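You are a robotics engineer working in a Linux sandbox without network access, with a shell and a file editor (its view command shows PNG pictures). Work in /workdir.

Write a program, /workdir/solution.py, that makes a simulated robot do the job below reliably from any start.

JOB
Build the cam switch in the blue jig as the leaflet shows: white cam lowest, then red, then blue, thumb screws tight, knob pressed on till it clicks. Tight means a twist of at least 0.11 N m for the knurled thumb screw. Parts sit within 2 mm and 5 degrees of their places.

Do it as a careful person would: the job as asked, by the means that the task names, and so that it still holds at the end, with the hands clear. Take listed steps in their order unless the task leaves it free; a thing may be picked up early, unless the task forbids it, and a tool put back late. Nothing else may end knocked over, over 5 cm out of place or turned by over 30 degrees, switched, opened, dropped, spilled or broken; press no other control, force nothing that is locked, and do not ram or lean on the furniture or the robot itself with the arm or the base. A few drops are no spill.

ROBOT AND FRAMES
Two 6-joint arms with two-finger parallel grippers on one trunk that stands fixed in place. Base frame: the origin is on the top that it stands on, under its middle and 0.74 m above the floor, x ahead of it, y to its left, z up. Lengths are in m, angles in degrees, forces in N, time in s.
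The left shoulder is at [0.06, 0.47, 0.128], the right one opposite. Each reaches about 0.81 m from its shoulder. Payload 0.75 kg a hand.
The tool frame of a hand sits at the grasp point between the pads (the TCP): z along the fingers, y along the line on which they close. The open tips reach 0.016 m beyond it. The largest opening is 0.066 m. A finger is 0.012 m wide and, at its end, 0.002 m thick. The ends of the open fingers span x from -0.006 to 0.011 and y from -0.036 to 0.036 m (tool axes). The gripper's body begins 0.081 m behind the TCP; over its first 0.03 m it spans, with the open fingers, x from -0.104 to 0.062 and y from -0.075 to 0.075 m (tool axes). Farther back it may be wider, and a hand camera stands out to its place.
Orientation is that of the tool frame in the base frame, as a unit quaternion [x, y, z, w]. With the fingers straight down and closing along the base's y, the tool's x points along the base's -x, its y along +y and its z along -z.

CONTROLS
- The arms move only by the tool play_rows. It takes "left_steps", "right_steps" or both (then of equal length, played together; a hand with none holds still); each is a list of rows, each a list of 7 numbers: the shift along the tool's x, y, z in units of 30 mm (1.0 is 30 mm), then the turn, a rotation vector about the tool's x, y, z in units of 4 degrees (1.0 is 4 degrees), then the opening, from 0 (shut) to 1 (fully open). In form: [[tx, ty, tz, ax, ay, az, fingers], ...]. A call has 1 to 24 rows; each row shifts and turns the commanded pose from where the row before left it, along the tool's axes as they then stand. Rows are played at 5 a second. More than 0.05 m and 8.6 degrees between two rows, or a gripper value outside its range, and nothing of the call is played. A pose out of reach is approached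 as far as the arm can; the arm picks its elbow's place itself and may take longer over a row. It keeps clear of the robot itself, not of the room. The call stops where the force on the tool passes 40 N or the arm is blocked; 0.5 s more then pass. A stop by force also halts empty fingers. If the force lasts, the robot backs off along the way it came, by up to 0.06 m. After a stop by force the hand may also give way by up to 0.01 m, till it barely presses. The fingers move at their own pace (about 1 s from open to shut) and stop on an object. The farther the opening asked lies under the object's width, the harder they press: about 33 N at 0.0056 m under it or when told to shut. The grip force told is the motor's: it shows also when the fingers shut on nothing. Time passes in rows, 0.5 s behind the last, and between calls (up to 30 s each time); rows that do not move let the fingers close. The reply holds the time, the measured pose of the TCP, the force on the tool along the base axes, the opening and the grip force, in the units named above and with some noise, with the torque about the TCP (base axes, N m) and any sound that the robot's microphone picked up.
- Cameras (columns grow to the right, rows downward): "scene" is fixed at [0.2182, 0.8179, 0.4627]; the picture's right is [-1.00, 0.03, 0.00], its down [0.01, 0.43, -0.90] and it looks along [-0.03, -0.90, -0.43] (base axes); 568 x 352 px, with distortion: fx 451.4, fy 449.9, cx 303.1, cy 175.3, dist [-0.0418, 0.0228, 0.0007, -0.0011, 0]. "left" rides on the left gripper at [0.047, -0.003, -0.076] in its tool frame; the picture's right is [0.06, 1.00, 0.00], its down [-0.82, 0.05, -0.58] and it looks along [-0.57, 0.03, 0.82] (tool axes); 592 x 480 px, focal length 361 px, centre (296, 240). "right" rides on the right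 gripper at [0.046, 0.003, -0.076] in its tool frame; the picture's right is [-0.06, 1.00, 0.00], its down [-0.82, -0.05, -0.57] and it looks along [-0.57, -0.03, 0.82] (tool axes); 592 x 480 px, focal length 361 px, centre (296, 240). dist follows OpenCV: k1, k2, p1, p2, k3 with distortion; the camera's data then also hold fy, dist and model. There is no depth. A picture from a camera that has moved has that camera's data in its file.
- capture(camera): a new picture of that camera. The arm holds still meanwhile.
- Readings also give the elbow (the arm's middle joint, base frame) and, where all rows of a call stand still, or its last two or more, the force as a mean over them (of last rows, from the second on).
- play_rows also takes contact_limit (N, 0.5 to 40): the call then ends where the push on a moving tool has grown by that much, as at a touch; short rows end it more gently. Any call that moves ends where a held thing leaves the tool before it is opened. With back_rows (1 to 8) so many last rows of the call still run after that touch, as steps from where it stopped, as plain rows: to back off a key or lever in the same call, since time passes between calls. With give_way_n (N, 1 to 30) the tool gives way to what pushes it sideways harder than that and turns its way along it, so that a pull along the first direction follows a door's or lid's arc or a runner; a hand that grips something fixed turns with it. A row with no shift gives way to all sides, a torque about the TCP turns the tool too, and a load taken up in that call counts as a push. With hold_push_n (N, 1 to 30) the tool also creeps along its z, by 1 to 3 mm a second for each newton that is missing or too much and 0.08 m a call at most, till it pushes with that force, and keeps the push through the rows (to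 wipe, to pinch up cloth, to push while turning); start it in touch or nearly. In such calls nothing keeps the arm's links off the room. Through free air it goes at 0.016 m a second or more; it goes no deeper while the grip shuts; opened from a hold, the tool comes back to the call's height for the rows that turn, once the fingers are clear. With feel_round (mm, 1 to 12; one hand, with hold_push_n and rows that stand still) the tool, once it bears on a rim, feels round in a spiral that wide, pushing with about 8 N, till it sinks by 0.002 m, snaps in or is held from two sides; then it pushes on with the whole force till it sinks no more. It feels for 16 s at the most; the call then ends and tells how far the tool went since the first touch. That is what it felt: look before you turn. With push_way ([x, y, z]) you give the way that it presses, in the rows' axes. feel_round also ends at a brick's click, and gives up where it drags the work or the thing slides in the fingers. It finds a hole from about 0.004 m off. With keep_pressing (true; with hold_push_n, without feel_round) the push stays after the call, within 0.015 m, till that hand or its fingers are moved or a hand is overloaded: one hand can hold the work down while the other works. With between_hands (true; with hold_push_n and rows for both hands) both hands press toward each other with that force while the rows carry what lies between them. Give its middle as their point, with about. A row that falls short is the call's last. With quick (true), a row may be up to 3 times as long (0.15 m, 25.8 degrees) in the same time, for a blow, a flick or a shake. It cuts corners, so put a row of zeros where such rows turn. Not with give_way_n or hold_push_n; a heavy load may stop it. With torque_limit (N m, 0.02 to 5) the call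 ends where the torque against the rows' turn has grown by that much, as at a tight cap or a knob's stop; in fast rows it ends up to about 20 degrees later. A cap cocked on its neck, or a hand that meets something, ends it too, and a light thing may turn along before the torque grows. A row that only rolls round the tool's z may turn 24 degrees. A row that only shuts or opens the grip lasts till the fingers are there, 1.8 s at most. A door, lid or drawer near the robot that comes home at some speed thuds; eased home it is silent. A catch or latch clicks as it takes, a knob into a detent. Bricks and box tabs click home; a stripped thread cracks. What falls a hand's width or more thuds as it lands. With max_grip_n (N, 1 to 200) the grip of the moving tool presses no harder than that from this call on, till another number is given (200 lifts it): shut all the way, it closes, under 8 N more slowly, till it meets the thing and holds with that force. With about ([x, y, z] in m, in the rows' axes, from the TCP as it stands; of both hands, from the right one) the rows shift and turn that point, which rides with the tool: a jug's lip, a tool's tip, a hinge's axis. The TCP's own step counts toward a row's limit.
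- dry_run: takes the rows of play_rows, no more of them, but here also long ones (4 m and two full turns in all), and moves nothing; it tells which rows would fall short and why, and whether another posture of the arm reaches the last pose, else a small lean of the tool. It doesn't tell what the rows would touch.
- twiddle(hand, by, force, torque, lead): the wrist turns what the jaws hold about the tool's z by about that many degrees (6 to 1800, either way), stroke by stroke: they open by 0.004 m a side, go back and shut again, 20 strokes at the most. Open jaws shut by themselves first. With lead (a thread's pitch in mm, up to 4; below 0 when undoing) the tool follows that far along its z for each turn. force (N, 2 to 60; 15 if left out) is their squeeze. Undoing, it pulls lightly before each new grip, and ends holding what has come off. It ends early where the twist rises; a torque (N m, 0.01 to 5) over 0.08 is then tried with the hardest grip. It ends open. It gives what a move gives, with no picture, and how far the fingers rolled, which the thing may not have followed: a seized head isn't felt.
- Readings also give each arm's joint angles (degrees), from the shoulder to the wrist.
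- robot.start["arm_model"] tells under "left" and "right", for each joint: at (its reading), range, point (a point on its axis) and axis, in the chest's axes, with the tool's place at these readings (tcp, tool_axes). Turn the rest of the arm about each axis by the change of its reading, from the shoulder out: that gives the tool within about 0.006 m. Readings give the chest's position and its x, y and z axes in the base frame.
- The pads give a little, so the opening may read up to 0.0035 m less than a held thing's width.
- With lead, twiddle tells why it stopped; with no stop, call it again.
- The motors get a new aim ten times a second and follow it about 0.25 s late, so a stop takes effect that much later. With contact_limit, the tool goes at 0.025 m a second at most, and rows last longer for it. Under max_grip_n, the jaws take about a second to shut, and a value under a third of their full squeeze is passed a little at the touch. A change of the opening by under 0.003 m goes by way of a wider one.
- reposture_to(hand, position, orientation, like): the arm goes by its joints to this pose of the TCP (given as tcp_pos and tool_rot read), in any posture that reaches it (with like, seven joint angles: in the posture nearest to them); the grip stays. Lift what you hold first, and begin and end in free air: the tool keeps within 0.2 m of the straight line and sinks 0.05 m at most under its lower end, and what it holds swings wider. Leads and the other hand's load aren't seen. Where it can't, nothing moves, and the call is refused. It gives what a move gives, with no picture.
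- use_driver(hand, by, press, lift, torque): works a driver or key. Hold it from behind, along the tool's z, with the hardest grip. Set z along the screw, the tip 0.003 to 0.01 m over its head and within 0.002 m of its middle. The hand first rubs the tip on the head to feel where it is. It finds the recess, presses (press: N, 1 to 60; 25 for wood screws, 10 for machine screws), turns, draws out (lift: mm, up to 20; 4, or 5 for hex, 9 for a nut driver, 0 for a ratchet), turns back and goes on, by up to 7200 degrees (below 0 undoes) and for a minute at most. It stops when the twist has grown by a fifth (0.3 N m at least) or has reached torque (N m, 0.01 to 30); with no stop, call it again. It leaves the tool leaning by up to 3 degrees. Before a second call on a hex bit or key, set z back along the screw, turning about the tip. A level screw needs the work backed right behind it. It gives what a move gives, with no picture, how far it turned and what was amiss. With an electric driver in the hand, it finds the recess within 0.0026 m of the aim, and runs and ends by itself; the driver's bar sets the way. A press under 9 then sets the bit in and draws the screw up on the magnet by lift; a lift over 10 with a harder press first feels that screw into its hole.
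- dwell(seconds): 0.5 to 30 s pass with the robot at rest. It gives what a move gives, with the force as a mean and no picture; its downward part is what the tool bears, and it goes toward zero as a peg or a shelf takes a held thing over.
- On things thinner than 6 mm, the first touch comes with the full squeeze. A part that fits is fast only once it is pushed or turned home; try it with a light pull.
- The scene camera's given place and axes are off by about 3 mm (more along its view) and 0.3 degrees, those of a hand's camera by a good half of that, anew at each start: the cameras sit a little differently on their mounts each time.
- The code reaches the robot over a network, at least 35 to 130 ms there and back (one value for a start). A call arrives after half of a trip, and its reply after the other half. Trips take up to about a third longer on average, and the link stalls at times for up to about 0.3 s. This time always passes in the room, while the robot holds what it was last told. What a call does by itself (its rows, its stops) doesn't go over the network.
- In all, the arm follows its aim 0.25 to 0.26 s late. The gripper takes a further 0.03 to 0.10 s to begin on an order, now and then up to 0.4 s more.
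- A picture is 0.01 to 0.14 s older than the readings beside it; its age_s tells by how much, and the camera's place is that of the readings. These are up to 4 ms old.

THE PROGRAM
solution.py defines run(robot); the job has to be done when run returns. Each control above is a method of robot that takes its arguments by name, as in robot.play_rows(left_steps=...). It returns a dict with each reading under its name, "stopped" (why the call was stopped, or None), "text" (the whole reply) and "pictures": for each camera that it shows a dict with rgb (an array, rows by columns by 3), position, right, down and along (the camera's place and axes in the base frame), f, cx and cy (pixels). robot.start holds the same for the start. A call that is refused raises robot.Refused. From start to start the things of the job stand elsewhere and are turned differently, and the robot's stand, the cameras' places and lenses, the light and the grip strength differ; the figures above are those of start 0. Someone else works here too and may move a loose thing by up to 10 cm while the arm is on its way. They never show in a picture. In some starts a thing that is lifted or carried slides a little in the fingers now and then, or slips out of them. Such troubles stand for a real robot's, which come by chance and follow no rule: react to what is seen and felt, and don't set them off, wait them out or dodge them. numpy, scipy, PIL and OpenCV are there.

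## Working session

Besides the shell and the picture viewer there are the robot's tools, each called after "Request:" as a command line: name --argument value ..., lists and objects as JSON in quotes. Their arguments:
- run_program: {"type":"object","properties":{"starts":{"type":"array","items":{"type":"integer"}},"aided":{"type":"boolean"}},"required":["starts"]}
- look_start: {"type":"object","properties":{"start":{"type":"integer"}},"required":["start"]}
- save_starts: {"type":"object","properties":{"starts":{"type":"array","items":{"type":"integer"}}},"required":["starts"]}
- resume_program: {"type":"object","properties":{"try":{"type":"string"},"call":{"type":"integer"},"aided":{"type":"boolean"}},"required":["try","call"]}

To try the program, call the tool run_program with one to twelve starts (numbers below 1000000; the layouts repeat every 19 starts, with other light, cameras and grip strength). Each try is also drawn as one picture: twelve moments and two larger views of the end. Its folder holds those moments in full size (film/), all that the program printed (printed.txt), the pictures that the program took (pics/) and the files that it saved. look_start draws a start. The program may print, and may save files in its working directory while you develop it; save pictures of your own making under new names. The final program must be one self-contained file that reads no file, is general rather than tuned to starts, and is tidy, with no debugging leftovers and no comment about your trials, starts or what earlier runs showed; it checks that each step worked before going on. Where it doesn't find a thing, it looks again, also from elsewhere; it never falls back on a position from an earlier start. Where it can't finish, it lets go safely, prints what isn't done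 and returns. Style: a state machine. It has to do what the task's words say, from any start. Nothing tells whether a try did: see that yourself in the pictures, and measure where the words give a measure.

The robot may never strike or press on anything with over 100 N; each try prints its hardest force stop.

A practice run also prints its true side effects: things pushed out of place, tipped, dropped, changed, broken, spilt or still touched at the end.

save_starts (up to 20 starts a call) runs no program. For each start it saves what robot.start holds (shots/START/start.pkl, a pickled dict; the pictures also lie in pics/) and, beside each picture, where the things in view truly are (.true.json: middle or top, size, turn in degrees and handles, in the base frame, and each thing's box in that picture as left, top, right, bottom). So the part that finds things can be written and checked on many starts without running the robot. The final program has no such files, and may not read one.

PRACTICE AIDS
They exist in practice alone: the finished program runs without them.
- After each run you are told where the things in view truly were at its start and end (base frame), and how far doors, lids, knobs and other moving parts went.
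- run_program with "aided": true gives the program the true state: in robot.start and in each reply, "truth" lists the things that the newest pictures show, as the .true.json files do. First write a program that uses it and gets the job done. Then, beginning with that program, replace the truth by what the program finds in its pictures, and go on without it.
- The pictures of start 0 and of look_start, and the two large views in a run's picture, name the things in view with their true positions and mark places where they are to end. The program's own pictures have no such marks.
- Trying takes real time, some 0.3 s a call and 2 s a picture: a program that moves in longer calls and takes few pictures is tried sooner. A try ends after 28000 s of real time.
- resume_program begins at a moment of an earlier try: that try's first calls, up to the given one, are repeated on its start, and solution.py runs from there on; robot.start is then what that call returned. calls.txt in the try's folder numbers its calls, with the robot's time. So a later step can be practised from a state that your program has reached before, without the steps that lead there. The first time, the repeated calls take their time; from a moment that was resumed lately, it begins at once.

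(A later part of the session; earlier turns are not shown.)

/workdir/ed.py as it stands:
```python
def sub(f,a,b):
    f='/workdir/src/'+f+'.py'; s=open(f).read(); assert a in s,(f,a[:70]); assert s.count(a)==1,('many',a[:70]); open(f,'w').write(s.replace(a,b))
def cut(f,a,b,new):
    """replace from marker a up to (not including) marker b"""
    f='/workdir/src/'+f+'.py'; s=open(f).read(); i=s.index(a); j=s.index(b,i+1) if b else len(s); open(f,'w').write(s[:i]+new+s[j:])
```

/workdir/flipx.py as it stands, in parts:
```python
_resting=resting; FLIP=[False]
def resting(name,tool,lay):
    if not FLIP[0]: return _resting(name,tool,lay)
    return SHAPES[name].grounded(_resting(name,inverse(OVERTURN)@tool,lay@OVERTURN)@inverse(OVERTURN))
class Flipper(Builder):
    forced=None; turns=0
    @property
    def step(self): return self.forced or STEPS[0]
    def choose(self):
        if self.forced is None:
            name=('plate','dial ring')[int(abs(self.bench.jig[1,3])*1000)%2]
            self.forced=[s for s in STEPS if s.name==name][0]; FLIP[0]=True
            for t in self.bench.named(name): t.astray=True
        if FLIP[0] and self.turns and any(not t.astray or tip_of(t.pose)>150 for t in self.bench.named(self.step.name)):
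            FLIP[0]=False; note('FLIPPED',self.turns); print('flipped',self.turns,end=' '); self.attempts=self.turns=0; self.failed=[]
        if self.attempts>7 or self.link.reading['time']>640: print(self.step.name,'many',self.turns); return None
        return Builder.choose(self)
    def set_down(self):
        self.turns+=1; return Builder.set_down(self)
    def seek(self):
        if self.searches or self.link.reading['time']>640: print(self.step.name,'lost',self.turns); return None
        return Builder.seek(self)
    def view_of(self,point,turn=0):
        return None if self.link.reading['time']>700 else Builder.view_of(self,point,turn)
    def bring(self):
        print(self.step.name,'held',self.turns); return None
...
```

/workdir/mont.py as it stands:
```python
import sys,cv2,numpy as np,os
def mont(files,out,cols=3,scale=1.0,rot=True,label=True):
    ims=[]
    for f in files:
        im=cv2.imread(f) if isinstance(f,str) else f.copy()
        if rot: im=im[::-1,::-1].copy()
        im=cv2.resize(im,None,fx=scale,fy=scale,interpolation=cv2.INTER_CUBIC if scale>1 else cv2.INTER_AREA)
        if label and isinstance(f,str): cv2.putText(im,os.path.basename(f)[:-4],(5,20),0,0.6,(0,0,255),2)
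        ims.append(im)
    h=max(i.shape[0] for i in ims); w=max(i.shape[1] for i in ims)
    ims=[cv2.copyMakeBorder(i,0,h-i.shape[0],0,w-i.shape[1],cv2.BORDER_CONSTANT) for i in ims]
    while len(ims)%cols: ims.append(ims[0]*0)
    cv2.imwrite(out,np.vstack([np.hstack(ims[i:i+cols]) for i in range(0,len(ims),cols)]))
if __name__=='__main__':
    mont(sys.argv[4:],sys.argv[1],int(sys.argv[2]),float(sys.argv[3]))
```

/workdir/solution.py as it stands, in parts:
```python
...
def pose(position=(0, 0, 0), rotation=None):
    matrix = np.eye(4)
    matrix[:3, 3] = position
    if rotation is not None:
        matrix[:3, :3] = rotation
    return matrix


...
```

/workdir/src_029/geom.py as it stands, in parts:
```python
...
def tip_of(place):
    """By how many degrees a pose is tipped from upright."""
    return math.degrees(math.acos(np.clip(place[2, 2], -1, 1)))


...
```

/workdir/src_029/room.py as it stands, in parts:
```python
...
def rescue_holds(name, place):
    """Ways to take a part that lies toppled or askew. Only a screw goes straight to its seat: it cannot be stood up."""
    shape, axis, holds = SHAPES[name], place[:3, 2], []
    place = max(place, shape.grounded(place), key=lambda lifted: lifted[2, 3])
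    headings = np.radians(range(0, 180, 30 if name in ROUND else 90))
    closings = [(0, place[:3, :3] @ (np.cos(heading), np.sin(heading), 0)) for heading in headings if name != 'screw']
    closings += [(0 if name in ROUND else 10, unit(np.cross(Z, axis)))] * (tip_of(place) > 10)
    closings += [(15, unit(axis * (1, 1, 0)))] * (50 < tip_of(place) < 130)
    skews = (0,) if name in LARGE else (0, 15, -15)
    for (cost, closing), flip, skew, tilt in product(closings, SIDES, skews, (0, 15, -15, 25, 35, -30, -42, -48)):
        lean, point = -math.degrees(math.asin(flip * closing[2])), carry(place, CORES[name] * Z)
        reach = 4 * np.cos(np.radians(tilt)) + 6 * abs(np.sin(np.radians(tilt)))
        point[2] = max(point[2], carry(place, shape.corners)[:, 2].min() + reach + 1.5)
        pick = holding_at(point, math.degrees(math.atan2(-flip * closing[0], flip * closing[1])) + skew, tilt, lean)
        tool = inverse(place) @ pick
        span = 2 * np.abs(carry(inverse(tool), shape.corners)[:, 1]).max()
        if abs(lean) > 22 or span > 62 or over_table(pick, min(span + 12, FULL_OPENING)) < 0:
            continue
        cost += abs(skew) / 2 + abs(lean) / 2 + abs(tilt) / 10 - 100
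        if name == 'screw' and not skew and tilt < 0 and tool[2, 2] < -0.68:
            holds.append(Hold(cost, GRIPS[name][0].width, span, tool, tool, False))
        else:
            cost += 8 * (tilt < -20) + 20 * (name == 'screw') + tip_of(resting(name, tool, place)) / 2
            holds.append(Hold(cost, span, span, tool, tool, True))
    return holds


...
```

```bash
cd /workdir && export OMP_NUM_THREADS=1 && for s in 12 13 14 15 16 17 18 3; do echo == $s; python an.py 031_start$s 0-0 | grep -vE "survey|calibrate|^$" | cut -c1-200; done
```

```text
== 12
 mount 0.96[ 3.4 -0.8 -2.4] mount 0.99[ 1.1 -0.3  1.7]
[0 choose t68 c48]
[0 seek t68 c48]
[0 choose t103 c51] cost 104.3 right dial ring at [  74. -277.] tilt 0 w41 o53.0
[0 approach t113 c56]
[0 grasp t121 c60] s0.7@11 s0.7@11 sink19.6>20.9F6 sink18.3>18.6F4 grip 39.9 27.1 [ 0.5 -1.2  1.  -0.2  0.1 -0.1]
[0 lift t130 c65] #67held 0.80/182[-0.1 -0.   0.5 -0.1  0.6  0. ]
[0 bring t131 c67]
== 13
 mount 0.95[ 2.1  0.  -1.8] mount 0.98[ 0.1 -1.3  2.1]
[0 choose t67 c50] cost 1.8 right dial ring at [ 170. -222.] tilt 0 w41.0 o53.0
[0 approach t67 c51] #54placed 0.90/212[-1.   1.1  0.3  0.  -0.1 -0.7]
[0 grasp t101 c54] #56placed 0.87/211[-0.1 -0.2  0.5  0.1 -0.  -0.1] s0.1@12 s0.1@12 sink19.2>18.8F1 grip 39.8 26.6 [ 0.5 -0.5  0.4  0.1  0.1 -0.2]
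[0 lift t108 c58]
[0 set_down t111 c59] sink32.1>32.8F6 sink25.1>25.8F5 sink20.1>20.8F6 sink16.1>17.7F15
[0 choose t127 c71] FLIPPED 1 cost 111.2 right dial ring at [ 165. -295.] tilt 15 w41 o53.0
[0 approach t127 c73]
[0 grasp t133 c76] s0.9@10 s0.9@10 sink20.2>21.3F4 grip 39.8 26.7 [ 0.9 -0.3 -1.1  0.4 -0.1  0.1]
[0 lift t139 c80] #82held 0.81/180[ 0.3  0.1  0.5  0.5 -0.2  0. ]
[0 bring t141 c82]
== 14
 mount 0.99[ 0.6  1.1 -2. ] mount 0.97[ 3.  -0.5 -0.3]
[0 choose t66 c48] cost 4.5 right plate at [  35. -283.] tilt 0 w58.0 o66.0
[0 approach t66 c49] #52placed 0.84/495[-3.6  0.3  0.1 -0.1 -0.1 -0.2]
[0 grasp t101 c52] #54placed 0.83/488[-0.3  0.1 -0.2  0.1 -0.   0. ] s1.3@9 s0.5 s0.5@9 sink18.9>19.4F5 grip 57.4 28.2 [-1.5 -1.  -0.5 -0.2  0.1  0.4]
[0 lift t109 c57]
[0 set_down t112 c58] sink50.2>49.9F2 sink43.2>42.3F4 sink38.2>37.7F3 sink34.2>35.5F12
[0 choose t129 c70]
[0 seek t129 c70]
[0 choose t135 c74] FLIPPED 1 cost 111.6 right plate at [ 315. -301.] tilt 0 w58 o66.0
[0 approach t135 c76]
[0 grasp t139 c79] s1.1@15 s1.1@15 sink19.2>18.4F4 grip 57.1 27.9 [ 1.3 -1.6  0.8 -0.4 -0.4 -0.3]
[0 lift t146 c83] #85held 0.85/442[ 0.4 -0.   0.1 -0.4 -0.1 -0.2]
[0 bring t148 c85]
== 15
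 mount 0.99[-0.1  0.   1.7] mount 0.98[ 1.2 -1.   0.5]
[0 choose t76 c57] cost 1.6 right plate at [  43. -274.] tilt 0 w58.0 o66.0
[0 approach t76 c58] #61placed 0.72/495[-3.7  0.9 -0.6 -0.   0.1  0.1]
[0 grasp t111 c61] #63placed 0.67/477[ 0.1  0.  -0.1 -0.1 -0.  -0.1] s1.8@10 s1.0 s1.0@9 sink18.2>21.0F6 sink15.5>17.1F5 grip 57.4 27.3 [-1.6 -0.4  1.1 -0.1 -0.5 -0.1]
[0 lift t123 c67]
[0 set_down t126 c68] sink50.0>49.7F4 sink43.0>42.1F2 sink38.0>37.1F4 sink34.0>35.7F14
[0 choose t142 c80]
[0 seek t142 c80]
[0 choose t149 c84] FLIPPED 1 cost 111.3 right plate at [ 306. -341.] tilt 15 w58 o66.0
[0 approach t149 c86]
[0 grasp t153 c89] s0.2@17 s0.2@17 sink20.4>20.1F4 grip 57.2 27.6 [ 0.9 -0.2  0.3 -0.1 -0.2  0.1]
[0 lift t159 c93] #95held 0.70/407[-0.1  0.1 -0.1  0.1  0.   0. ]
[0 bring t160 c95]
== 16
 mount 0.96[ 0.4  1.2 -0.8] mount 0.99[ 0.9 -0.8 -1.9]
[0 choose t66 c48] cost 3.5 left dial ring at [178. 320.] tilt 0 w41.00000000000004 o53.00000000000004
[0 approach t66 c49] #52placed 0.88/213[ 2.2 -1.1  0.7 -0.2  0.1  1.4]
[0 grasp t100 c52] #54placed 0.88/209[-0.1  0.4 -0.2  0.1  0.   0.2] s1.3@10 s0.4 s0.4@10 sink19.0>20.1F5 grip 39.8 33.4 [ 1.2  1.  -1.1 -0.5 -0.2  0.2]
[0 lift t107 c57]
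[0 set_down t109 c58] sink44.8>44.6F5 sink37.8>37.1F5 sink32.8>32.0F5 sink28.8>30.7F15
[0 choose t133 c74]
[0 seek t133 c74]
[0 choose t148 c81] FLIPPED 1 cost 100.4 left dial ring at [ 97. 264.] tilt 0 w41 o53.0
[0 approach t148 c83]
[0 grasp t154 c86] s0.4@12 s0.4@12 sink19.6>19.9F3 grip 39.6 32.5 [ 0.4  0.1 -0.3 -0.2 -0.2 -0.2]
[0 lift t160 c90] #92held 0.81/174[-0.7 -0.1  1.1 -0.  -0.5 -0.3]
[0 bring t161 c92]
== 17
 mount 0.99[0.5 1.4 0.1] mount 0.99[ 1.4 -1.6 -1.2]
[0 choose t64 c48] cost 2.1 right plate at [ -64. -249.] tilt 0 w58.00000000000004 o66.0
[0 approach t64 c49] #53placed 0.88/496[-0.1  0.4  0.2 -0.3 -0.   0.1]
[0 grasp t104 c53] #55placed 0.82/488[ 0.2  0.2  0.   0.1 -0.  -0. ] s1.5@11 s1.0 s1.0@10 sink19.2>19.9F4 grip 57.3 32.7 [ 0.9  0.3 -0.7  0.1 -0.5  0.3]
[0 lift t112 c58]
[0 set_down t115 c59] sink51.0>49.0F3 sink44.0>42.3F3 sink39.0>38.5F6 sink35.0>38.4F12
[0 choose t132 c71]
[0 seek t132 c71] key[ 8. -4.]
[0 choose t138 c75] FLIPPED 1 cost 114.3 right plate at [ 224. -157.] tilt 0 w58 o66.0
[0 approach t138 c77]
[0 grasp t148 c80] s0.7@10 s0.7@10 sink19.8>19.5F4 grip 57.1 33.7 [-0.2  0.1  0.2 -0.1 -0.4 -0.3]
[0 lift t154 c84] #86held 0.82/442[ 0.1 -0.6  0.2 -0.  -0.4 -0.2]
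[0 bring t156 c86]
== 18
 mount 0.95[-0.5  1.2 -0.9] mount 0.97[-1.8  1.5 -0.2]
[0 choose t62 c48] cost 2.5 left plate at [281. 269.] tilt 0 w58.000000000000114 o66.0
[0 approach t62 c49] #52placed 0.80/495[ 2.3  0.9  0.7  0.1 -0.2 -0.3]
[0 grasp t95 c52] #54placed 0.80/487[-0.3  0.  -0.1 -0.2 -0.   0.1] s1.0@18 s1.0@18 sink19.6>18.7F1 grip 57.6 23.3 [-0.6 -1.4  0.9 -0.6  0.1 -0. ]
[0 lift t102 c56]
[0 set_down t105 c57] sink49.4>47.6F3 sink42.4>41.0F3 sink37.4>37.0F5 sink33.4>36.6F14
[0 choose t122 c69]
[0 seek t122 c69]
[0 choose t128 c73] FLIPPED 1 cost 110.6 left plate at [303. 171.] tilt 0 w58 o66.0
[0 approach t128 c75]
[0 grasp t136 c78] s1.6@17 s0.2 s0.2@17 sink20.0>19.7F3 grip 57.5 23.7 [ 0.2 -0.2  0.3 -0.3  0.1 -0.3]
[0 lift t145 c84] #86held 0.83/442[-0.1  0.   0.3 -0.3  0.1 -0.2]
[0 bring t147 c86]
== 3
 mount 0.96[0.2 0.9 0.8] mount 0.98[-0.9 -0.2  5.2]
[0 choose t65 c48] cost 0.4 right dial ring at [ 207. -310.] tilt 0 w41.0 o53.0
[0 approach t65 c49] #52placed 0.88/215[-0.2 -0.7  1.6 -0.2 -0.  -0.4]
[0 grasp t98 c52] #54placed 0.86/211[-0.3 -0.5  0.2  0.1 -0.  -0.1] s1.5@13 s0.4 s0.4@13 sink20.3>21.2F2 grip 39.8 29.8 [-0.2  0.6 -0.8  0.5 -0.3 -0.4]
[0 lift t105 c57]
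[0 set_down t108 c58] sink33.4>34.8F5 sink26.4>26.8F4 sink21.4>21.7F5 sink17.4>19.8F21
[0 choose t122 c71] FLIPPED 1 cost 103.0 right dial ring at [ 130. -330.] tilt 0 w41 o53.0
[0 approach t122 c73]
[0 grasp t125 c76] s0.9@13 s0.9@13 sink20.2>19.7F-1 grip 38.9 29.4 [-0.1 -0.3  0.6 -0.4 -0.2 -0.1]
[0 lift t132 c80] #82held 0.82/189[ 0.   0.1 -0.1  0.3  0.1 -0. ]
[0 bring t133 c82]
```

```bash
cd /workdir && export OMP_NUM_THREADS=1 && cat > _e.py <<'E'
from ed import *
sub('room',"""            cost += 8 * (tilt < -20) + 20 * (name == 'screw') + tip_of(resting(name, tool, place)) / 2
""","""            tip = tip_of(resting(name, tool, place))
            cost += 8 * (tilt < -20) + tip / 2 + (20 if name == 'screw' else 3 * np.clip(tip - 93, 0, 15))
""")
E
python _e.py; python build.py 99 "$(cat flipx.py)" && python -c "import solution"
```

```text
2503 lines
```

Request:
run_program --starts '[13,14,15,16,18,3]' --aided true

```text
start 13: the program ran to its end; ended at 146 s after 88 calls; force stops 0; side effects: cs dial is still touched; picture: runs/032_start13/film.png
truly, at the start (base frame, m): switch foot middle [0.066, 0.11, 0.014], turned -77.0 degrees; contact deck middle [0.04, 0.208, 0.012], turned -93.0 degrees; white cam middle [0.136, 0.076, 0.013], turned -93.0 degrees; contact bridge middle [-0.015, 0.084, 0.007], turned -90.0 degrees; contact bridge middle [0.213, -0.003, 0.007], turned -77.0 degrees; contact deck middle [0.142, 0.357, 0.012], turned -104.0 degrees; red cam middle [0.037, -0.095, 0.013], turned -103.0 degrees; contact bridge middle [0.162, -0.004, 0.007], turned -70.0 degrees; contact bridge middle [0.095, -0.022, 0.007], turned -76.0 degrees; contact deck middle [0.225, 0.192, 0.012], turned -105.0 degrees;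 blue cam middle [0.11, -0.075, 0.013], turned 12.0 degrees; contact bridge middle [0.159, -0.047, 0.007], turned -80.0 degrees; contact bridge middle [0.099, -0.168, 0.007], turned -98.0 degrees; detent housing middle [-0.002, 0.337, 0.01], turned -101.0 degrees; star wheel middle [0.023, -0.22, 0.02], turned -42.0 degrees; front plate middle [0.239, 0.374, 0.007], turned -116.0 degrees
truly, at the end (base frame, m): switch foot middle [0.066, 0.11, 0.014], turned -77.0 degrees; contact deck middle [0.04, 0.208, 0.012], turned -93.0 degrees; white cam middle [0.136, 0.076, 0.013], turned -93.0 degrees; contact bridge middle [-0.015, 0.084, 0.007], turned -90.0 degrees; contact bridge middle [0.213, -0.003, 0.007], turned -77.0 degrees; contact deck middle [0.142, 0.357, 0.012], turned -104.0 degrees; red cam middle [0.037, -0.095, 0.013], turned -103.0 degrees; contact bridge middle [0.162, -0.004, 0.007], turned -70.0 degrees; contact bridge middle [0.095, -0.022, 0.007], turned -76.0 degrees; contact deck middle [0.225, 0.192, 0.012], turned -105.0 degrees; blue cam middle [0.11, -0.075, 0.013], turned 12.0 degrees; contact bridge middle [0.159, -0.047, 0.007], turned -80.0 degrees; contact bridge middle [0.099, -0.168, 0.007], turned -98.0 degrees; detent housing middle [-0.002, 0.337, 0.01], turned -101.0 degrees; star wheel middle [0.023, -0.22, 0.02], turned -42.0 degrees; front plate middle [0.239, 0.374, 0.007], turned -116.0 degrees
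flipped 1 dial ring held 0
['bring', 0]

start 14: the program ran to its end; ended at 147 s after 84 calls; force stops 0; side effects: cs front is still touched; picture: runs/032_start14/film.png
truly, at the start (base frame, m): switch foot middle [0.209, -0.057, 0.014], turned 95.0 degrees; contact deck middle [0.158, -0.182, 0.012], turned 59.0 degrees; white cam middle [0.326, 0.026, 0.013], turned 120.0 degrees; contact bridge middle [0.21, 0.101, 0.007], turned 109.0 degrees; contact bridge middle [0.268, 0.018, 0.007], turned 120.0 degrees; contact deck middle [0.117, -0.307, 0.012], turned 95.0 degrees; red cam middle [0.163, 0.052, 0.013], turned 60.0 degrees; contact bridge middle [0.218, 0.032, 0.007], turned 82.0 degrees; contact bridge middle [0.072, 0.07, 0.007], turned 110.0 degrees; contact deck middle [0.04, -0.146, 0.012], turned 124.0 degrees; blue cam middle [0.217, 0.236, 0.013], turned 131.0 degrees; contact bridge middle [0.151, 0.094, 0.007], turned 87.0 degrees; contact bridge middle [0.121, 0.183, 0.007], turned 105.0 degrees; detent housing middle [0.274, -0.161, 0.01], turned 57.0 degrees; star wheel middle [0.162, 0.353, 0.02], turned 83.0 degrees; front plate middle [0.031, -0.286, 0.007], turned 68.0 degrees
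truly, at the end (base frame, m): switch foot middle [0.209, -0.057, 0.014], turned 95.0 degrees; contact deck middle [0.158, -0.182, 0.012], turned 59.0 degrees; white cam middle [0.326, 0.026, 0.013], turned 120.0 degrees; contact bridge middle [0.21, 0.101, 0.007], turned 109.0 degrees; contact bridge middle [0.268, 0.018, 0.007], turned 120.0 degrees; contact deck middle [0.117, -0.307, 0.012], turned 95.0 degrees; red cam middle [0.163, 0.052, 0.013], turned 60.0 degrees; contact bridge middle [0.218, 0.032, 0.007], turned 82.0 degrees; contact bridge middle [0.072, 0.07, 0.007], turned 110.0 degrees; contact deck middle [0.04, -0.146, 0.012], turned 124.0 degrees; blue cam middle [0.217, 0.236, 0.013], turned 131.0 degrees; contact bridge middle [0.151, 0.094, 0.007], turned 87.0 degrees; contact bridge middle [0.121, 0.183, 0.007], turned 105.0 degrees; detent housing middle [0.274, -0.161, 0.01], turned 57.0 degrees; star wheel middle [0.162, 0.353, 0.02], turned 83.0 degrees; front plate middle [0.314, -0.302, 0.03], turned 60.0 degrees
flipped 1 plate held 0
['bring', 0]

start 15: the program ran to its end; ended at 158 s after 97 calls; force stops 0; side effects: cs front is still touched; picture: runs/032_start15/film.png
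truly, at the start (base frame, m): switch foot middle [0.3, -0.042, 0.014], turned 101.0 degrees; contact deck middle [0.193, -0.154, 0.012], turned 82.0 degrees; white cam middle [0.228, -0.038, 0.013], turned 120.0 degrees; contact bridge middle [0.226, 0.006, 0.007], turned 73.0 degrees; contact bridge middle [0.127, 0.097, 0.007], turned 103.0 degrees; contact deck middle [0.149, -0.241, 0.012], turned 104.0 degrees; red cam middle [0.275, 0.133, 0.013], turned 94.0 degrees; contact bridge middle [0.109, 0.215, 0.007], turned 93.0 degrees; contact bridge middle [0.273, 0.059, 0.007], turned 86.0 degrees; contact deck middle [0.053, -0.144, 0.012], turned 110.0 degrees; blue cam middle [0.215, 0.254, 0.013], turned 171.0 degrees; contact bridge middle [0.194, 0.207, 0.007], turned 86.0 degrees; contact bridge middle [0.179, 0.15, 0.007], turned 58.0 degrees; detent housing middle [0.282, -0.183, 0.01], turned 70.0 degrees; star wheel middle [0.301, 0.274, 0.02], turned 129.0 degrees; front plate middle [0.045, -0.276, 0.007], turned 111.0 degrees
truly, at the end (base frame, m): switch foot middle [0.3, -0.042, 0.014], turned 101.0 degrees; contact deck middle [0.193, -0.154, 0.012], turned 82.0 degrees; white cam middle [0.228, -0.038, 0.013], turned 120.0 degrees; contact bridge middle [0.226, 0.006, 0.007], turned 73.0 degrees; contact bridge middle [0.127, 0.097, 0.007], turned 103.0 degrees; contact deck middle [0.149, -0.241, 0.012], turned 104.0 degrees; red cam middle [0.275, 0.133, 0.013], turned 94.0 degrees; contact bridge middle [0.109, 0.215, 0.007], turned 93.0 degrees; contact bridge middle [0.273, 0.059, 0.007], turned 86.0 degrees; contact deck middle [0.053, -0.144, 0.012], turned 110.0 degrees; blue cam middle [0.215, 0.254, 0.013], turned 171.0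 degrees; contact bridge middle [0.194, 0.207, 0.007], turned 86.0 degrees; contact bridge middle [0.179, 0.15, 0.007], turned 58.0 degrees; detent housing middle [0.282, -0.183, 0.01], turned 70.0 degrees; star wheel middle [0.301, 0.274, 0.02], turned 129.0 degrees; front plate middle [0.166, -0.325, 0.03], turned 171.0 degrees
flipped 1 plate held 0
['bring', 0]

start 16: the program ran to its end; ended at 142 s after 86 calls; force stops 0; side effects: cs dial is still touched; picture: runs/032_start16/film.png
truly, at the start (base frame, m): switch foot middle [0.282, -0.117, 0.014], turned 128.0 degrees; contact deck middle [0.173, -0.125, 0.012], turned 76.0 degrees; white cam middle [0.253, 0.091, 0.013], turned 97.0 degrees; contact bridge middle [0.297, 0.046, 0.007], turned 68.0 degrees; contact bridge middle [0.187, 0.064, 0.007], turned 60.0 degrees; contact deck middle [0.133, -0.295, 0.012], turned 85.0 degrees; red cam middle [0.304, 0.118, 0.013], turned 91.0 degrees; contact bridge middle [0.222, 0.145, 0.007], turned 63.0 degrees; contact bridge middle [0.14, 0.182, 0.007], turned 80.0 degrees; contact deck middle [0.033, -0.21, 0.012], turned 94.0 degrees; blue cam middle [0.317, 0.212, 0.013], turned 165.0 degrees; contact bridge middle [0.218, 0.216, 0.007], turned 65.0 degrees; contact bridge middle [0.069, 0.21, 0.007], turned 86.0 degrees; detent housing middle [0.284, -0.266, 0.01], turned 96.0 degrees; star wheel middle [0.26, 0.305, 0.02], turned 81.0 degrees; front plate middle [0.043, -0.302, 0.007], turned 56.0 degrees
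truly, at the end (base frame, m): switch foot middle [0.282, -0.117, 0.014], turned 128.0 degrees; contact deck middle [0.173, -0.125, 0.012], turned 76.0 degrees; white cam middle [0.253, 0.091, 0.013], turned 97.0 degrees; contact bridge middle [0.297, 0.046, 0.007], turned 68.0 degrees; contact bridge middle [0.187, 0.064, 0.007], turned 60.0 degrees; contact deck middle [0.133, -0.295, 0.012], turned 85.0 degrees; red cam middle [0.304, 0.118, 0.013], turned 91.0 degrees; contact bridge middle [0.222, 0.145, 0.007], turned 63.0 degrees; contact bridge middle [0.14, 0.182, 0.007], turned 80.0 degrees; contact deck middle [0.033, -0.21, 0.012], turned 94.0 degrees; blue cam middle [0.317, 0.212, 0.013], turned 165.0 degrees; contact bridge middle [0.218, 0.216, 0.007], turned 65.0 degrees; detent housing middle [0.284, -0.266, 0.01], turned 96.0 degrees; star wheel middle [0.26, 0.305, 0.02], turned 81.0 degrees; front plate middle [0.043, -0.302, 0.007], turned 56.0 degrees; dial ring middle [0.164, 0.265, 0.029], turned 146.0 degrees
flipped 1 dial ring held 0
['bring', 0]

start 18: the program ran to its end; ended at 133 s after 84 calls; force stops 0; side effects: cs dial is still touched; picture: runs/032_start18/film.png
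truly, at the start (base frame, m): switch foot middle [0.106, 0.004, 0.014], turned -71.0 degrees; contact deck middle [0.059, 0.114, 0.012], turned -96.0 degrees; white cam middle [-0.007, -0.151, 0.013], turned -82.0 degrees; contact bridge middle [0.015, -0.07, 0.007], turned -75.0 degrees; contact bridge middle [0.12, -0.072, 0.007], turned -119.0 degrees; contact deck middle [0.153, 0.136, 0.012], turned -71.0 degrees; red cam middle [0.092, -0.196, 0.013], turned -134.0 degrees; contact bridge middle [0.142, -0.136, 0.007], turned -110.0 degrees; contact bridge middle [0.209, -0.108, 0.007], turned -65.0 degrees; contact deck middle [0.236, 0.16, 0.012], turned -88.0 degrees; blue cam middle [-0.023, -0.276, 0.013], turned -15.0 degrees; contact bridge middle [0.033, -0.161, 0.007], turned -54.0 degrees; contact bridge middle [0.193, -0.278, 0.007], turned -80.0 degrees; detent housing middle [0.158, 0.248, 0.01], turned -90.0 degrees; star wheel middle [-0.012, -0.332, 0.02], turned -47.0 degrees; front plate middle [0.281, 0.274, 0.007], turned -117.0 degrees
truly, at the end (base frame, m): switch foot middle [0.106, 0.004, 0.014], turned -71.0 degrees; contact deck middle [0.059, 0.114, 0.012], turned -96.0 degrees; white cam middle [-0.007, -0.151, 0.013], turned -82.0 degrees; contact bridge middle [0.015, -0.07, 0.007], turned -75.0 degrees; contact bridge middle [0.12, -0.072, 0.007], turned -119.0 degrees; contact deck middle [0.153, 0.136, 0.012], turned -71.0 degrees; red cam middle [0.092, -0.196, 0.013], turned -134.0 degrees; contact bridge middle [0.142, -0.136, 0.007], turned -110.0 degrees; contact bridge middle [0.209, -0.108, 0.007], turned -65.0 degrees; contact deck middle [0.236, 0.16, 0.012], turned -88.0 degrees; blue cam middle [-0.023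, -0.276, 0.013], turned -15.0 degrees; contact bridge middle [0.033, -0.161, 0.007], turned -54.0 degrees; detent housing middle [0.158, 0.248, 0.01], turned -90.0 degrees; star wheel middle [-0.012, -0.332, 0.02], turned -47.0 degrees; front plate middle [0.281, 0.274, 0.007], turned -117.0 degrees; dial ring middle [0.135, -0.29, 0.031], turned -115.0 degrees
flipped 1 dial ring held 0
['bring', 0]

start 3: the program ran to its end; ended at 147 s after 85 calls; force stops 0; side effects: cs front is still touched; picture: runs/032_start3/film.png
truly, at the start (base frame, m): switch foot middle [0.048, 0.156, 0.014], turned -68.0 degrees; contact deck middle [0.15, 0.199, 0.012], turned -97.0 degrees; white cam middle [-0.008, -0.083, 0.013], turned -102.0 degrees; contact bridge middle [0.259, -0.071, 0.007], turned -121.0 degrees; contact deck middle [0.128, 0.306, 0.012], turned -66.0 degrees; red cam middle [0.121, -0.033, 0.013], turned -97.0 degrees; contact bridge middle [0.169, -0.084, 0.007], turned -119.0 degrees; contact deck middle [0.251, 0.122, 0.012], turned -50.0 degrees; blue cam middle [-0.018, -0.13, 0.013], turned -36.0 degrees; detent housing middle [0.036, 0.286, 0.01], turned -73.0 degrees; star wheel middle [0.05, -0.28, 0.02], turned -54.0 degrees; front plate middle [0.237, 0.262, 0.007], turned -96.0 degrees; dial ring middle [0.207, -0.31, 0.005], turned -79.0 degrees; knurled thumb screw middle [0.251, -0.121, 0.054], turned -90.0 degrees; knurled thumb screw middle [0.251, -0.169, 0.054], turned -90.0 degrees; bar knob middle [0.308, -0.278, 0.014], turned -57.0 degrees
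truly, at the end (base frame, m): switch foot middle [0.048, 0.156, 0.014], turned -68.0 degrees; contact deck middle [0.15, 0.199, 0.012], turned -97.0 degrees; white cam middle [-0.008, -0.083, 0.013], turned -102.0 degrees; contact bridge middle [0.259, -0.071, 0.007], turned -121.0 degrees; contact deck middle [0.128, 0.306, 0.012], turned -66.0 degrees; red cam middle [0.121, -0.033, 0.013], turned -97.0 degrees; contact bridge middle [0.169, -0.084, 0.007], turned -119.0 degrees; contact deck middle [0.251, 0.122, 0.012], turned -50.0 degrees; blue cam middle [-0.018, -0.13, 0.013], turned -36.0 degrees; detent housing middle [0.036, 0.286, 0.01], turned -73.0 degrees; star wheel middle [0.05, -0.28, 0.02], turned -54.0 degrees; front plate middle [0.298, 0.256, 0.03], turned 150.0 degrees; dial ring middle [0.207, -0.31, 0.005], turned -79.0 degrees; knurled thumb screw middle [0.251, -0.121, 0.054], turned -90.0 degrees; knurled thumb screw middle [0.251, -0.169, 0.054], turned -90.0 degrees; bar knob middle [0.308, -0.278, 0.014], turned -57.0 degrees
flipped 1 plate held 0
['bring', 0]
```

```bash
cd /workdir && export OMP_NUM_THREADS=1 && python - <<'E'
s=open('flipx.py').read()
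s=s.replace("class Flipper","""_holds=rescue_holds
def rescue_holds(name,place):
    if not FLIP[0]: return _holds(name,place)
    FLIP[0]=False; H=_holds(name,place); FLIP[0]=True; out=[]
    for h in H:
        a,b=tip_of(_resting(name,h.taking,place)),180-tip_of(resting(name,h.taking,place))
        out.append(h._replace(cost=h.cost+(b-a)/2+3*(np.clip(b-93,0,15)-np.clip(a-93,0,15))))
    return out
class Flipper""")
open('flipx.py','w').write(s)
E
python build.py 99 "$(cat flipx.py)" && python - <<'E'
from solution import *
FLIP[0]=True
for name in ('plate','dial ring'):
    p=pose((200,100,0))
    print(name,sorted({(round(h.cost),round(np.degrees(np.arcsin((p@h.taking)[2,0]))),round(tip_of(resting(name,h.taking,p)))) for h in rescue_holds(name,p)})[:12])
E
```

```text
2511 lines
plate [(-55, 35, 98), (-52, 25, 90), (-44, -48, 94), (-42, -42, 88), (-21, 15, 78), (-9, -30, 77), (4, 0, 63), (6, -15, 62), (35, 0, 0)]
dial ring [(-53, 35, 93), (-45, 35, 93), (-43, -48, 92), (-42, 25, 84), (-37, -42, 86), (-36, -48, 92), (-34, 25, 84), (-29, -42, 86), (-12, 15, 75), (-4, 15, 75), (5, 0, 60), (8, -30, 72)]
```

Request:
run_program --starts '[13,14,15,16,18,3]' --aided true

```text
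start 13: the program ran to its end; ended at 267 s after 151 calls; force stops 0; side effects: cs front is still touched; picture: runs/033_start13/film.png
truly, at the start (base frame, m): switch foot middle [0.066, 0.11, 0.014], turned -77.0 degrees; contact deck middle [0.04, 0.208, 0.012], turned -93.0 degrees; white cam middle [0.136, 0.076, 0.013], turned -93.0 degrees; contact bridge middle [-0.015, 0.084, 0.007], turned -90.0 degrees; contact bridge middle [0.213, -0.003, 0.007], turned -77.0 degrees; contact deck middle [0.142, 0.357, 0.012], turned -104.0 degrees; red cam middle [0.037, -0.095, 0.013], turned -103.0 degrees; contact bridge middle [0.162, -0.004, 0.007], turned -70.0 degrees; contact bridge middle [0.095, -0.022, 0.007], turned -76.0 degrees; contact deck middle [0.225, 0.192, 0.012], turned -105.0 degrees; blue cam middle [0.11, -0.075, 0.013], turned 12.0 degrees; contact bridge middle [0.159, -0.047, 0.007], turned -80.0 degrees; contact bridge middle [0.099, -0.168, 0.007], turned -98.0 degrees; detent housing middle [-0.002, 0.337, 0.01], turned -101.0 degrees; star wheel middle [0.023, -0.22, 0.02], turned -42.0 degrees; front plate middle [0.239, 0.374, 0.007], turned -116.0 degrees
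truly, at the end (base frame, m): switch foot middle [0.066, 0.11, 0.014], turned -77.0 degrees; contact deck middle [0.04, 0.208, 0.012], turned -93.0 degrees; white cam middle [0.136, 0.076, 0.013], turned -93.0 degrees; contact bridge middle [-0.015, 0.084, 0.007], turned -90.0 degrees; contact bridge middle [0.213, -0.003, 0.007], turned -77.0 degrees; contact deck middle [0.142, 0.357, 0.012], turned -104.0 degrees; red cam middle [0.037, -0.095, 0.013], turned -103.0 degrees; contact bridge middle [0.162, -0.004, 0.007], turned -70.0 degrees; contact bridge middle [0.095, -0.022, 0.007], turned -76.0 degrees; contact deck middle [0.225, 0.192, 0.012], turned -105.0 degrees; blue cam middle [0.11, -0.075, 0.013], turned 12.0 degrees; contact bridge middle [0.159, -0.047, 0.007], turned -80.0 degrees; contact bridge middle [0.099, -0.168, 0.007], turned -98.0 degrees; detent housing middle [-0.002, 0.337, 0.01], turned -101.0 degrees; star wheel middle [0.023, -0.22, 0.02], turned -42.0 degrees; front plate middle [0.289, 0.321, 0.032], turned 149.0 degrees
flipped 2 plate held 1
['bring', 0]

start 14: the program ran to its end; ended at 312 s after 185 calls; force stops 0; side effects: cs dial is still touched; picture: runs/033_start14/film.png
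truly, at the start (base frame, m): switch foot middle [0.209, -0.057, 0.014], turned 95.0 degrees; contact deck middle [0.158, -0.182, 0.012], turned 59.0 degrees; white cam middle [0.326, 0.026, 0.013], turned 120.0 degrees; contact bridge middle [0.21, 0.101, 0.007], turned 109.0 degrees; contact bridge middle [0.268, 0.018, 0.007], turned 120.0 degrees; contact deck middle [0.117, -0.307, 0.012], turned 95.0 degrees; red cam middle [0.163, 0.052, 0.013], turned 60.0 degrees; contact bridge middle [0.218, 0.032, 0.007], turned 82.0 degrees; contact bridge middle [0.072, 0.07, 0.007], turned 110.0 degrees; contact deck middle [0.04, -0.146, 0.012], turned 124.0 degrees; blue cam middle [0.217, 0.236, 0.013], turned 131.0 degrees; contact bridge middle [0.151, 0.094, 0.007], turned 87.0 degrees; contact bridge middle [0.121, 0.183, 0.007], turned 105.0 degrees; detent housing middle [0.274, -0.161, 0.01], turned 57.0 degrees; star wheel middle [0.162, 0.353, 0.02], turned 83.0 degrees; front plate middle [0.031, -0.286, 0.007], turned 68.0 degrees
truly, at the end (base frame, m): switch foot middle [0.209, -0.057, 0.014], turned 95.0 degrees; contact deck middle [0.158, -0.182, 0.012], turned 59.0 degrees; white cam middle [0.326, 0.026, 0.013], turned 120.0 degrees; contact bridge middle [0.21, 0.101, 0.007], turned 109.0 degrees; contact bridge middle [0.268, 0.018, 0.007], turned 120.0 degrees; red cam middle [0.163, 0.052, 0.013], turned 60.0 degrees; contact bridge middle [0.218, 0.032, 0.007], turned 82.0 degrees; contact bridge middle [0.072, 0.07, 0.007], turned 110.0 degrees; contact deck middle [0.04, -0.146, 0.012], turned 124.0 degrees; blue cam middle [0.217, 0.236, 0.013], turned 131.0 degrees; contact bridge middle [0.151, 0.094, 0.007], turned 87.0 degrees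; contact bridge middle [0.121, 0.183, 0.007], turned 105.0 degrees; detent housing middle [0.274, -0.161, 0.01], turned 57.0 degrees; star wheel middle [0.162, 0.353, 0.02], turned 83.0 degrees; front plate middle [0.031, -0.286, 0.007], turned 68.0 degrees; dial ring middle [0.305, 0.164, 0.028], turned 104.0 degrees
flipped 2 dial ring held 2
['bring', 0]

start 15: the program ran to its end; ended at 228 s after 129 calls; force stops 0; side effects: cs front is still touched; picture: runs/033_start15/film.png
truly, at the start (base frame, m): switch foot middle [0.3, -0.042, 0.014], turned 101.0 degrees; contact deck middle [0.193, -0.154, 0.012], turned 82.0 degrees; white cam middle [0.228, -0.038, 0.013], turned 120.0 degrees; contact bridge middle [0.226, 0.006, 0.007], turned 73.0 degrees; contact bridge middle [0.127, 0.097, 0.007], turned 103.0 degrees; contact deck middle [0.149, -0.241, 0.012], turned 104.0 degrees; red cam middle [0.275, 0.133, 0.013], turned 94.0 degrees; contact bridge middle [0.109, 0.215, 0.007], turned 93.0 degrees; contact bridge middle [0.273, 0.059, 0.007], turned 86.0 degrees; contact deck middle [0.053, -0.144, 0.012], turned 110.0 degrees; blue cam middle [0.215, 0.254, 0.013], turned 171.0 degrees; contact bridge middle [0.194, 0.207, 0.007], turned 86.0 degrees; contact bridge middle [0.179, 0.15, 0.007], turned 58.0 degrees; detent housing middle [0.282, -0.183, 0.01], turned 70.0 degrees; star wheel middle [0.301, 0.274, 0.02], turned 129.0 degrees; front plate middle [0.045, -0.276, 0.007], turned 111.0 degrees
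truly, at the end (base frame, m): switch foot middle [0.3, -0.042, 0.014], turned 101.0 degrees; contact deck middle [0.193, -0.154, 0.012], turned 82.0 degrees; white cam middle [0.228, -0.038, 0.013], turned 120.0 degrees; contact bridge middle [0.226, 0.006, 0.007], turned 73.0 degrees; contact bridge middle [0.127, 0.097, 0.007], turned 103.0 degrees; contact deck middle [0.149, -0.241, 0.012], turned 104.0 degrees; red cam middle [0.275, 0.133, 0.013], turned 94.0 degrees; contact bridge middle [0.109, 0.215, 0.007], turned 93.0 degrees; contact bridge middle [0.273, 0.059, 0.007], turned 86.0 degrees; contact deck middle [0.053, -0.144, 0.012], turned 110.0 degrees; blue cam middle [0.215, 0.254, 0.013], turned 171.0 degrees; contact bridge middle [0.194, 0.207, 0.007], turned 86.0 degrees; contact bridge middle [0.179, 0.15, 0.007], turned 58.0 degrees; detent housing middle [0.282, -0.183, 0.01], turned 70.0 degrees; star wheel middle [0.301, 0.274, 0.02], turned 129.0 degrees; front plate middle [0.292, -0.307, 0.031], turned 30.0 degrees
flipped 2 plate held 0
['bring', 0]

start 16: the program ran to its end; ended at 204 s after 119 calls; force stops 0; side effects: cs dial is still touched; picture: runs/033_start16/film.png
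truly, at the start (base frame, m): switch foot middle [0.282, -0.117, 0.014], turned 128.0 degrees; contact deck middle [0.173, -0.125, 0.012], turned 76.0 degrees; white cam middle [0.253, 0.091, 0.013], turned 97.0 degrees; contact bridge middle [0.297, 0.046, 0.007], turned 68.0 degrees; contact bridge middle [0.187, 0.064, 0.007], turned 60.0 degrees; contact deck middle [0.133, -0.295, 0.012], turned 85.0 degrees; red cam middle [0.304, 0.118, 0.013], turned 91.0 degrees; contact bridge middle [0.222, 0.145, 0.007], turned 63.0 degrees; contact bridge middle [0.14, 0.182, 0.007], turned 80.0 degrees; contact deck middle [0.033, -0.21, 0.012], turned 94.0 degrees; blue cam middle [0.317, 0.212, 0.013], turned 165.0 degrees; contact bridge middle [0.218, 0.216, 0.007], turned 65.0 degrees; contact bridge middle [0.069, 0.21, 0.007], turned 86.0 degrees; detent housing middle [0.284, -0.266, 0.01], turned 96.0 degrees; star wheel middle [0.26, 0.305, 0.02], turned 81.0 degrees; front plate middle [0.043, -0.302, 0.007], turned 56.0 degrees
truly, at the end (base frame, m): switch foot middle [0.282, -0.117, 0.014], turned 128.0 degrees; contact deck middle [0.173, -0.125, 0.012], turned 76.0 degrees; white cam middle [0.253, 0.091, 0.013], turned 97.0 degrees; contact bridge middle [0.297, 0.046, 0.007], turned 68.0 degrees; contact bridge middle [0.187, 0.064, 0.007], turned 60.0 degrees; contact deck middle [0.133, -0.295, 0.012], turned 85.0 degrees; red cam middle [0.304, 0.118, 0.013], turned 91.0 degrees; contact bridge middle [0.222, 0.145, 0.007], turned 63.0 degrees; contact bridge middle [0.14, 0.182, 0.007], turned 80.0 degrees; contact deck middle [0.033, -0.21, 0.012], turned 94.0 degrees; blue cam middle [0.317, 0.212, 0.013], turned 165.0 degrees; contact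 bridge middle [0.218, 0.216, 0.007], turned 65.0 degrees; contact bridge middle [0.069, 0.21, 0.007], turned 86.0 degrees; detent housing middle [0.284, -0.266, 0.01], turned 96.0 degrees; star wheel middle [0.26, 0.305, 0.02], turned 81.0 degrees; front plate middle [0.043, -0.302, 0.007], turned 56.0 degrees
flipped 2 dial ring held 0
['bring', 0]

start 18: the program ran to its end; ended at 202 s after 119 calls; force stops 0; side effects: cs front is still touched; picture: runs/033_start18/film.png
truly, at the start (base frame, m): switch foot middle [0.106, 0.004, 0.014], turned -71.0 degrees; contact deck middle [0.059, 0.114, 0.012], turned -96.0 degrees; white cam middle [-0.007, -0.151, 0.013], turned -82.0 degrees; contact bridge middle [0.015, -0.07, 0.007], turned -75.0 degrees; contact bridge middle [0.12, -0.072, 0.007], turned -119.0 degrees; contact deck middle [0.153, 0.136, 0.012], turned -71.0 degrees; red cam middle [0.092, -0.196, 0.013], turned -134.0 degrees; contact bridge middle [0.142, -0.136, 0.007], turned -110.0 degrees; contact bridge middle [0.209, -0.108, 0.007], turned -65.0 degrees; contact deck middle [0.236, 0.16, 0.012], turned -88.0 degrees; blue cam middle [-0.023, -0.276, 0.013], turned -15.0 degrees; contact bridge middle [0.033, -0.161, 0.007], turned -54.0 degrees; contact bridge middle [0.193, -0.278, 0.007], turned -80.0 degrees; detent housing middle [0.158, 0.248, 0.01], turned -90.0 degrees; star wheel middle [-0.012, -0.332, 0.02], turned -47.0 degrees; front plate middle [0.281, 0.274, 0.007], turned -117.0 degrees
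truly, at the end (base frame, m): switch foot middle [0.106, 0.004, 0.014], turned -71.0 degrees; contact deck middle [0.059, 0.114, 0.012], turned -96.0 degrees; white cam middle [-0.007, -0.151, 0.013], turned -82.0 degrees; contact bridge middle [0.015, -0.07, 0.007], turned -75.0 degrees; contact bridge middle [0.12, -0.072, 0.007], turned -119.0 degrees; contact deck middle [0.153, 0.136, 0.012], turned -71.0 degrees; red cam middle [0.092, -0.196, 0.013], turned -134.0 degrees; contact bridge middle [0.142, -0.136, 0.007], turned -110.0 degrees; contact bridge middle [0.209, -0.108, 0.007], turned -65.0 degrees; contact deck middle [0.236, 0.16, 0.012], turned -88.0 degrees; blue cam middle [-0.023, -0.276, 0.013], turned -15.0 degrees; contact bridge middle [0.033, -0.161, 0.007], turned -54.0 degrees; contact bridge middle [0.193, -0.278, 0.007], turned -80.0 degrees; detent housing middle [0.158, 0.248, 0.01], turned -90.0 degrees; star wheel middle [-0.012, -0.332, 0.02], turned -47.0 degrees; front plate middle [0.325, 0.249, 0.031], turned 29.0 degrees
flipped 1 plate held 1
['bring', 0]

start 3: the program ran to its end; ended at 215 s after 123 calls; force stops 0; side effects: cs front is still touched; picture: runs/033_start3/film.png
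truly, at the start (base frame, m): switch foot middle [0.048, 0.156, 0.014], turned -68.0 degrees; contact deck middle [0.15, 0.199, 0.012], turned -97.0 degrees; white cam middle [-0.008, -0.083, 0.013], turned -102.0 degrees; contact bridge middle [0.259, -0.071, 0.007], turned -121.0 degrees; contact deck middle [0.128, 0.306, 0.012], turned -66.0 degrees; red cam middle [0.121, -0.033, 0.013], turned -97.0 degrees; contact bridge middle [0.169, -0.084, 0.007], turned -119.0 degrees; contact deck middle [0.251, 0.122, 0.012], turned -50.0 degrees; blue cam middle [-0.018, -0.13, 0.013], turned -36.0 degrees; detent housing middle [0.036, 0.286, 0.01], turned -73.0 degrees; star wheel middle [0.05, -0.28, 0.02], turned -54.0 degrees; front plate middle [0.237, 0.262, 0.007], turned -96.0 degrees; dial ring middle [0.207, -0.31, 0.005], turned -79.0 degrees; knurled thumb screw middle [0.251, -0.121, 0.054], turned -90.0 degrees; knurled thumb screw middle [0.251, -0.169, 0.054], turned -90.0 degrees; bar knob middle [0.308, -0.278, 0.014], turned -57.0 degrees
truly, at the end (base frame, m): switch foot middle [0.048, 0.156, 0.014], turned -68.0 degrees; contact deck middle [0.15, 0.199, 0.012], turned -97.0 degrees; white cam middle [-0.008, -0.083, 0.013], turned -102.0 degrees; contact bridge middle [0.259, -0.071, 0.007], turned -121.0 degrees; contact deck middle [0.128, 0.306, 0.012], turned -66.0 degrees; red cam middle [0.121, -0.033, 0.013], turned -97.0 degrees; contact bridge middle [0.169, -0.084, 0.007], turned -119.0 degrees; contact deck middle [0.251, 0.122, 0.012], turned -50.0 degrees; blue cam middle [-0.018, -0.13, 0.013], turned -36.0 degrees; detent housing middle [0.036, 0.286, 0.01], turned -73.0 degrees; star wheel middle [0.05, -0.28, 0.02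], turned -54.0 degrees; front plate middle [0.311, 0.323, 0.033], turned -31.0 degrees; dial ring middle [0.207, -0.31, 0.005], turned -79.0 degrees; knurled thumb screw middle [0.251, -0.121, 0.054], turned -90.0 degrees; knurled thumb screw middle [0.251, -0.169, 0.054], turned -90.0 degrees; bar knob middle [0.308, -0.278, 0.014], turned -57.0 degrees
flipped 1 plate held 1
['bring', 0]
```

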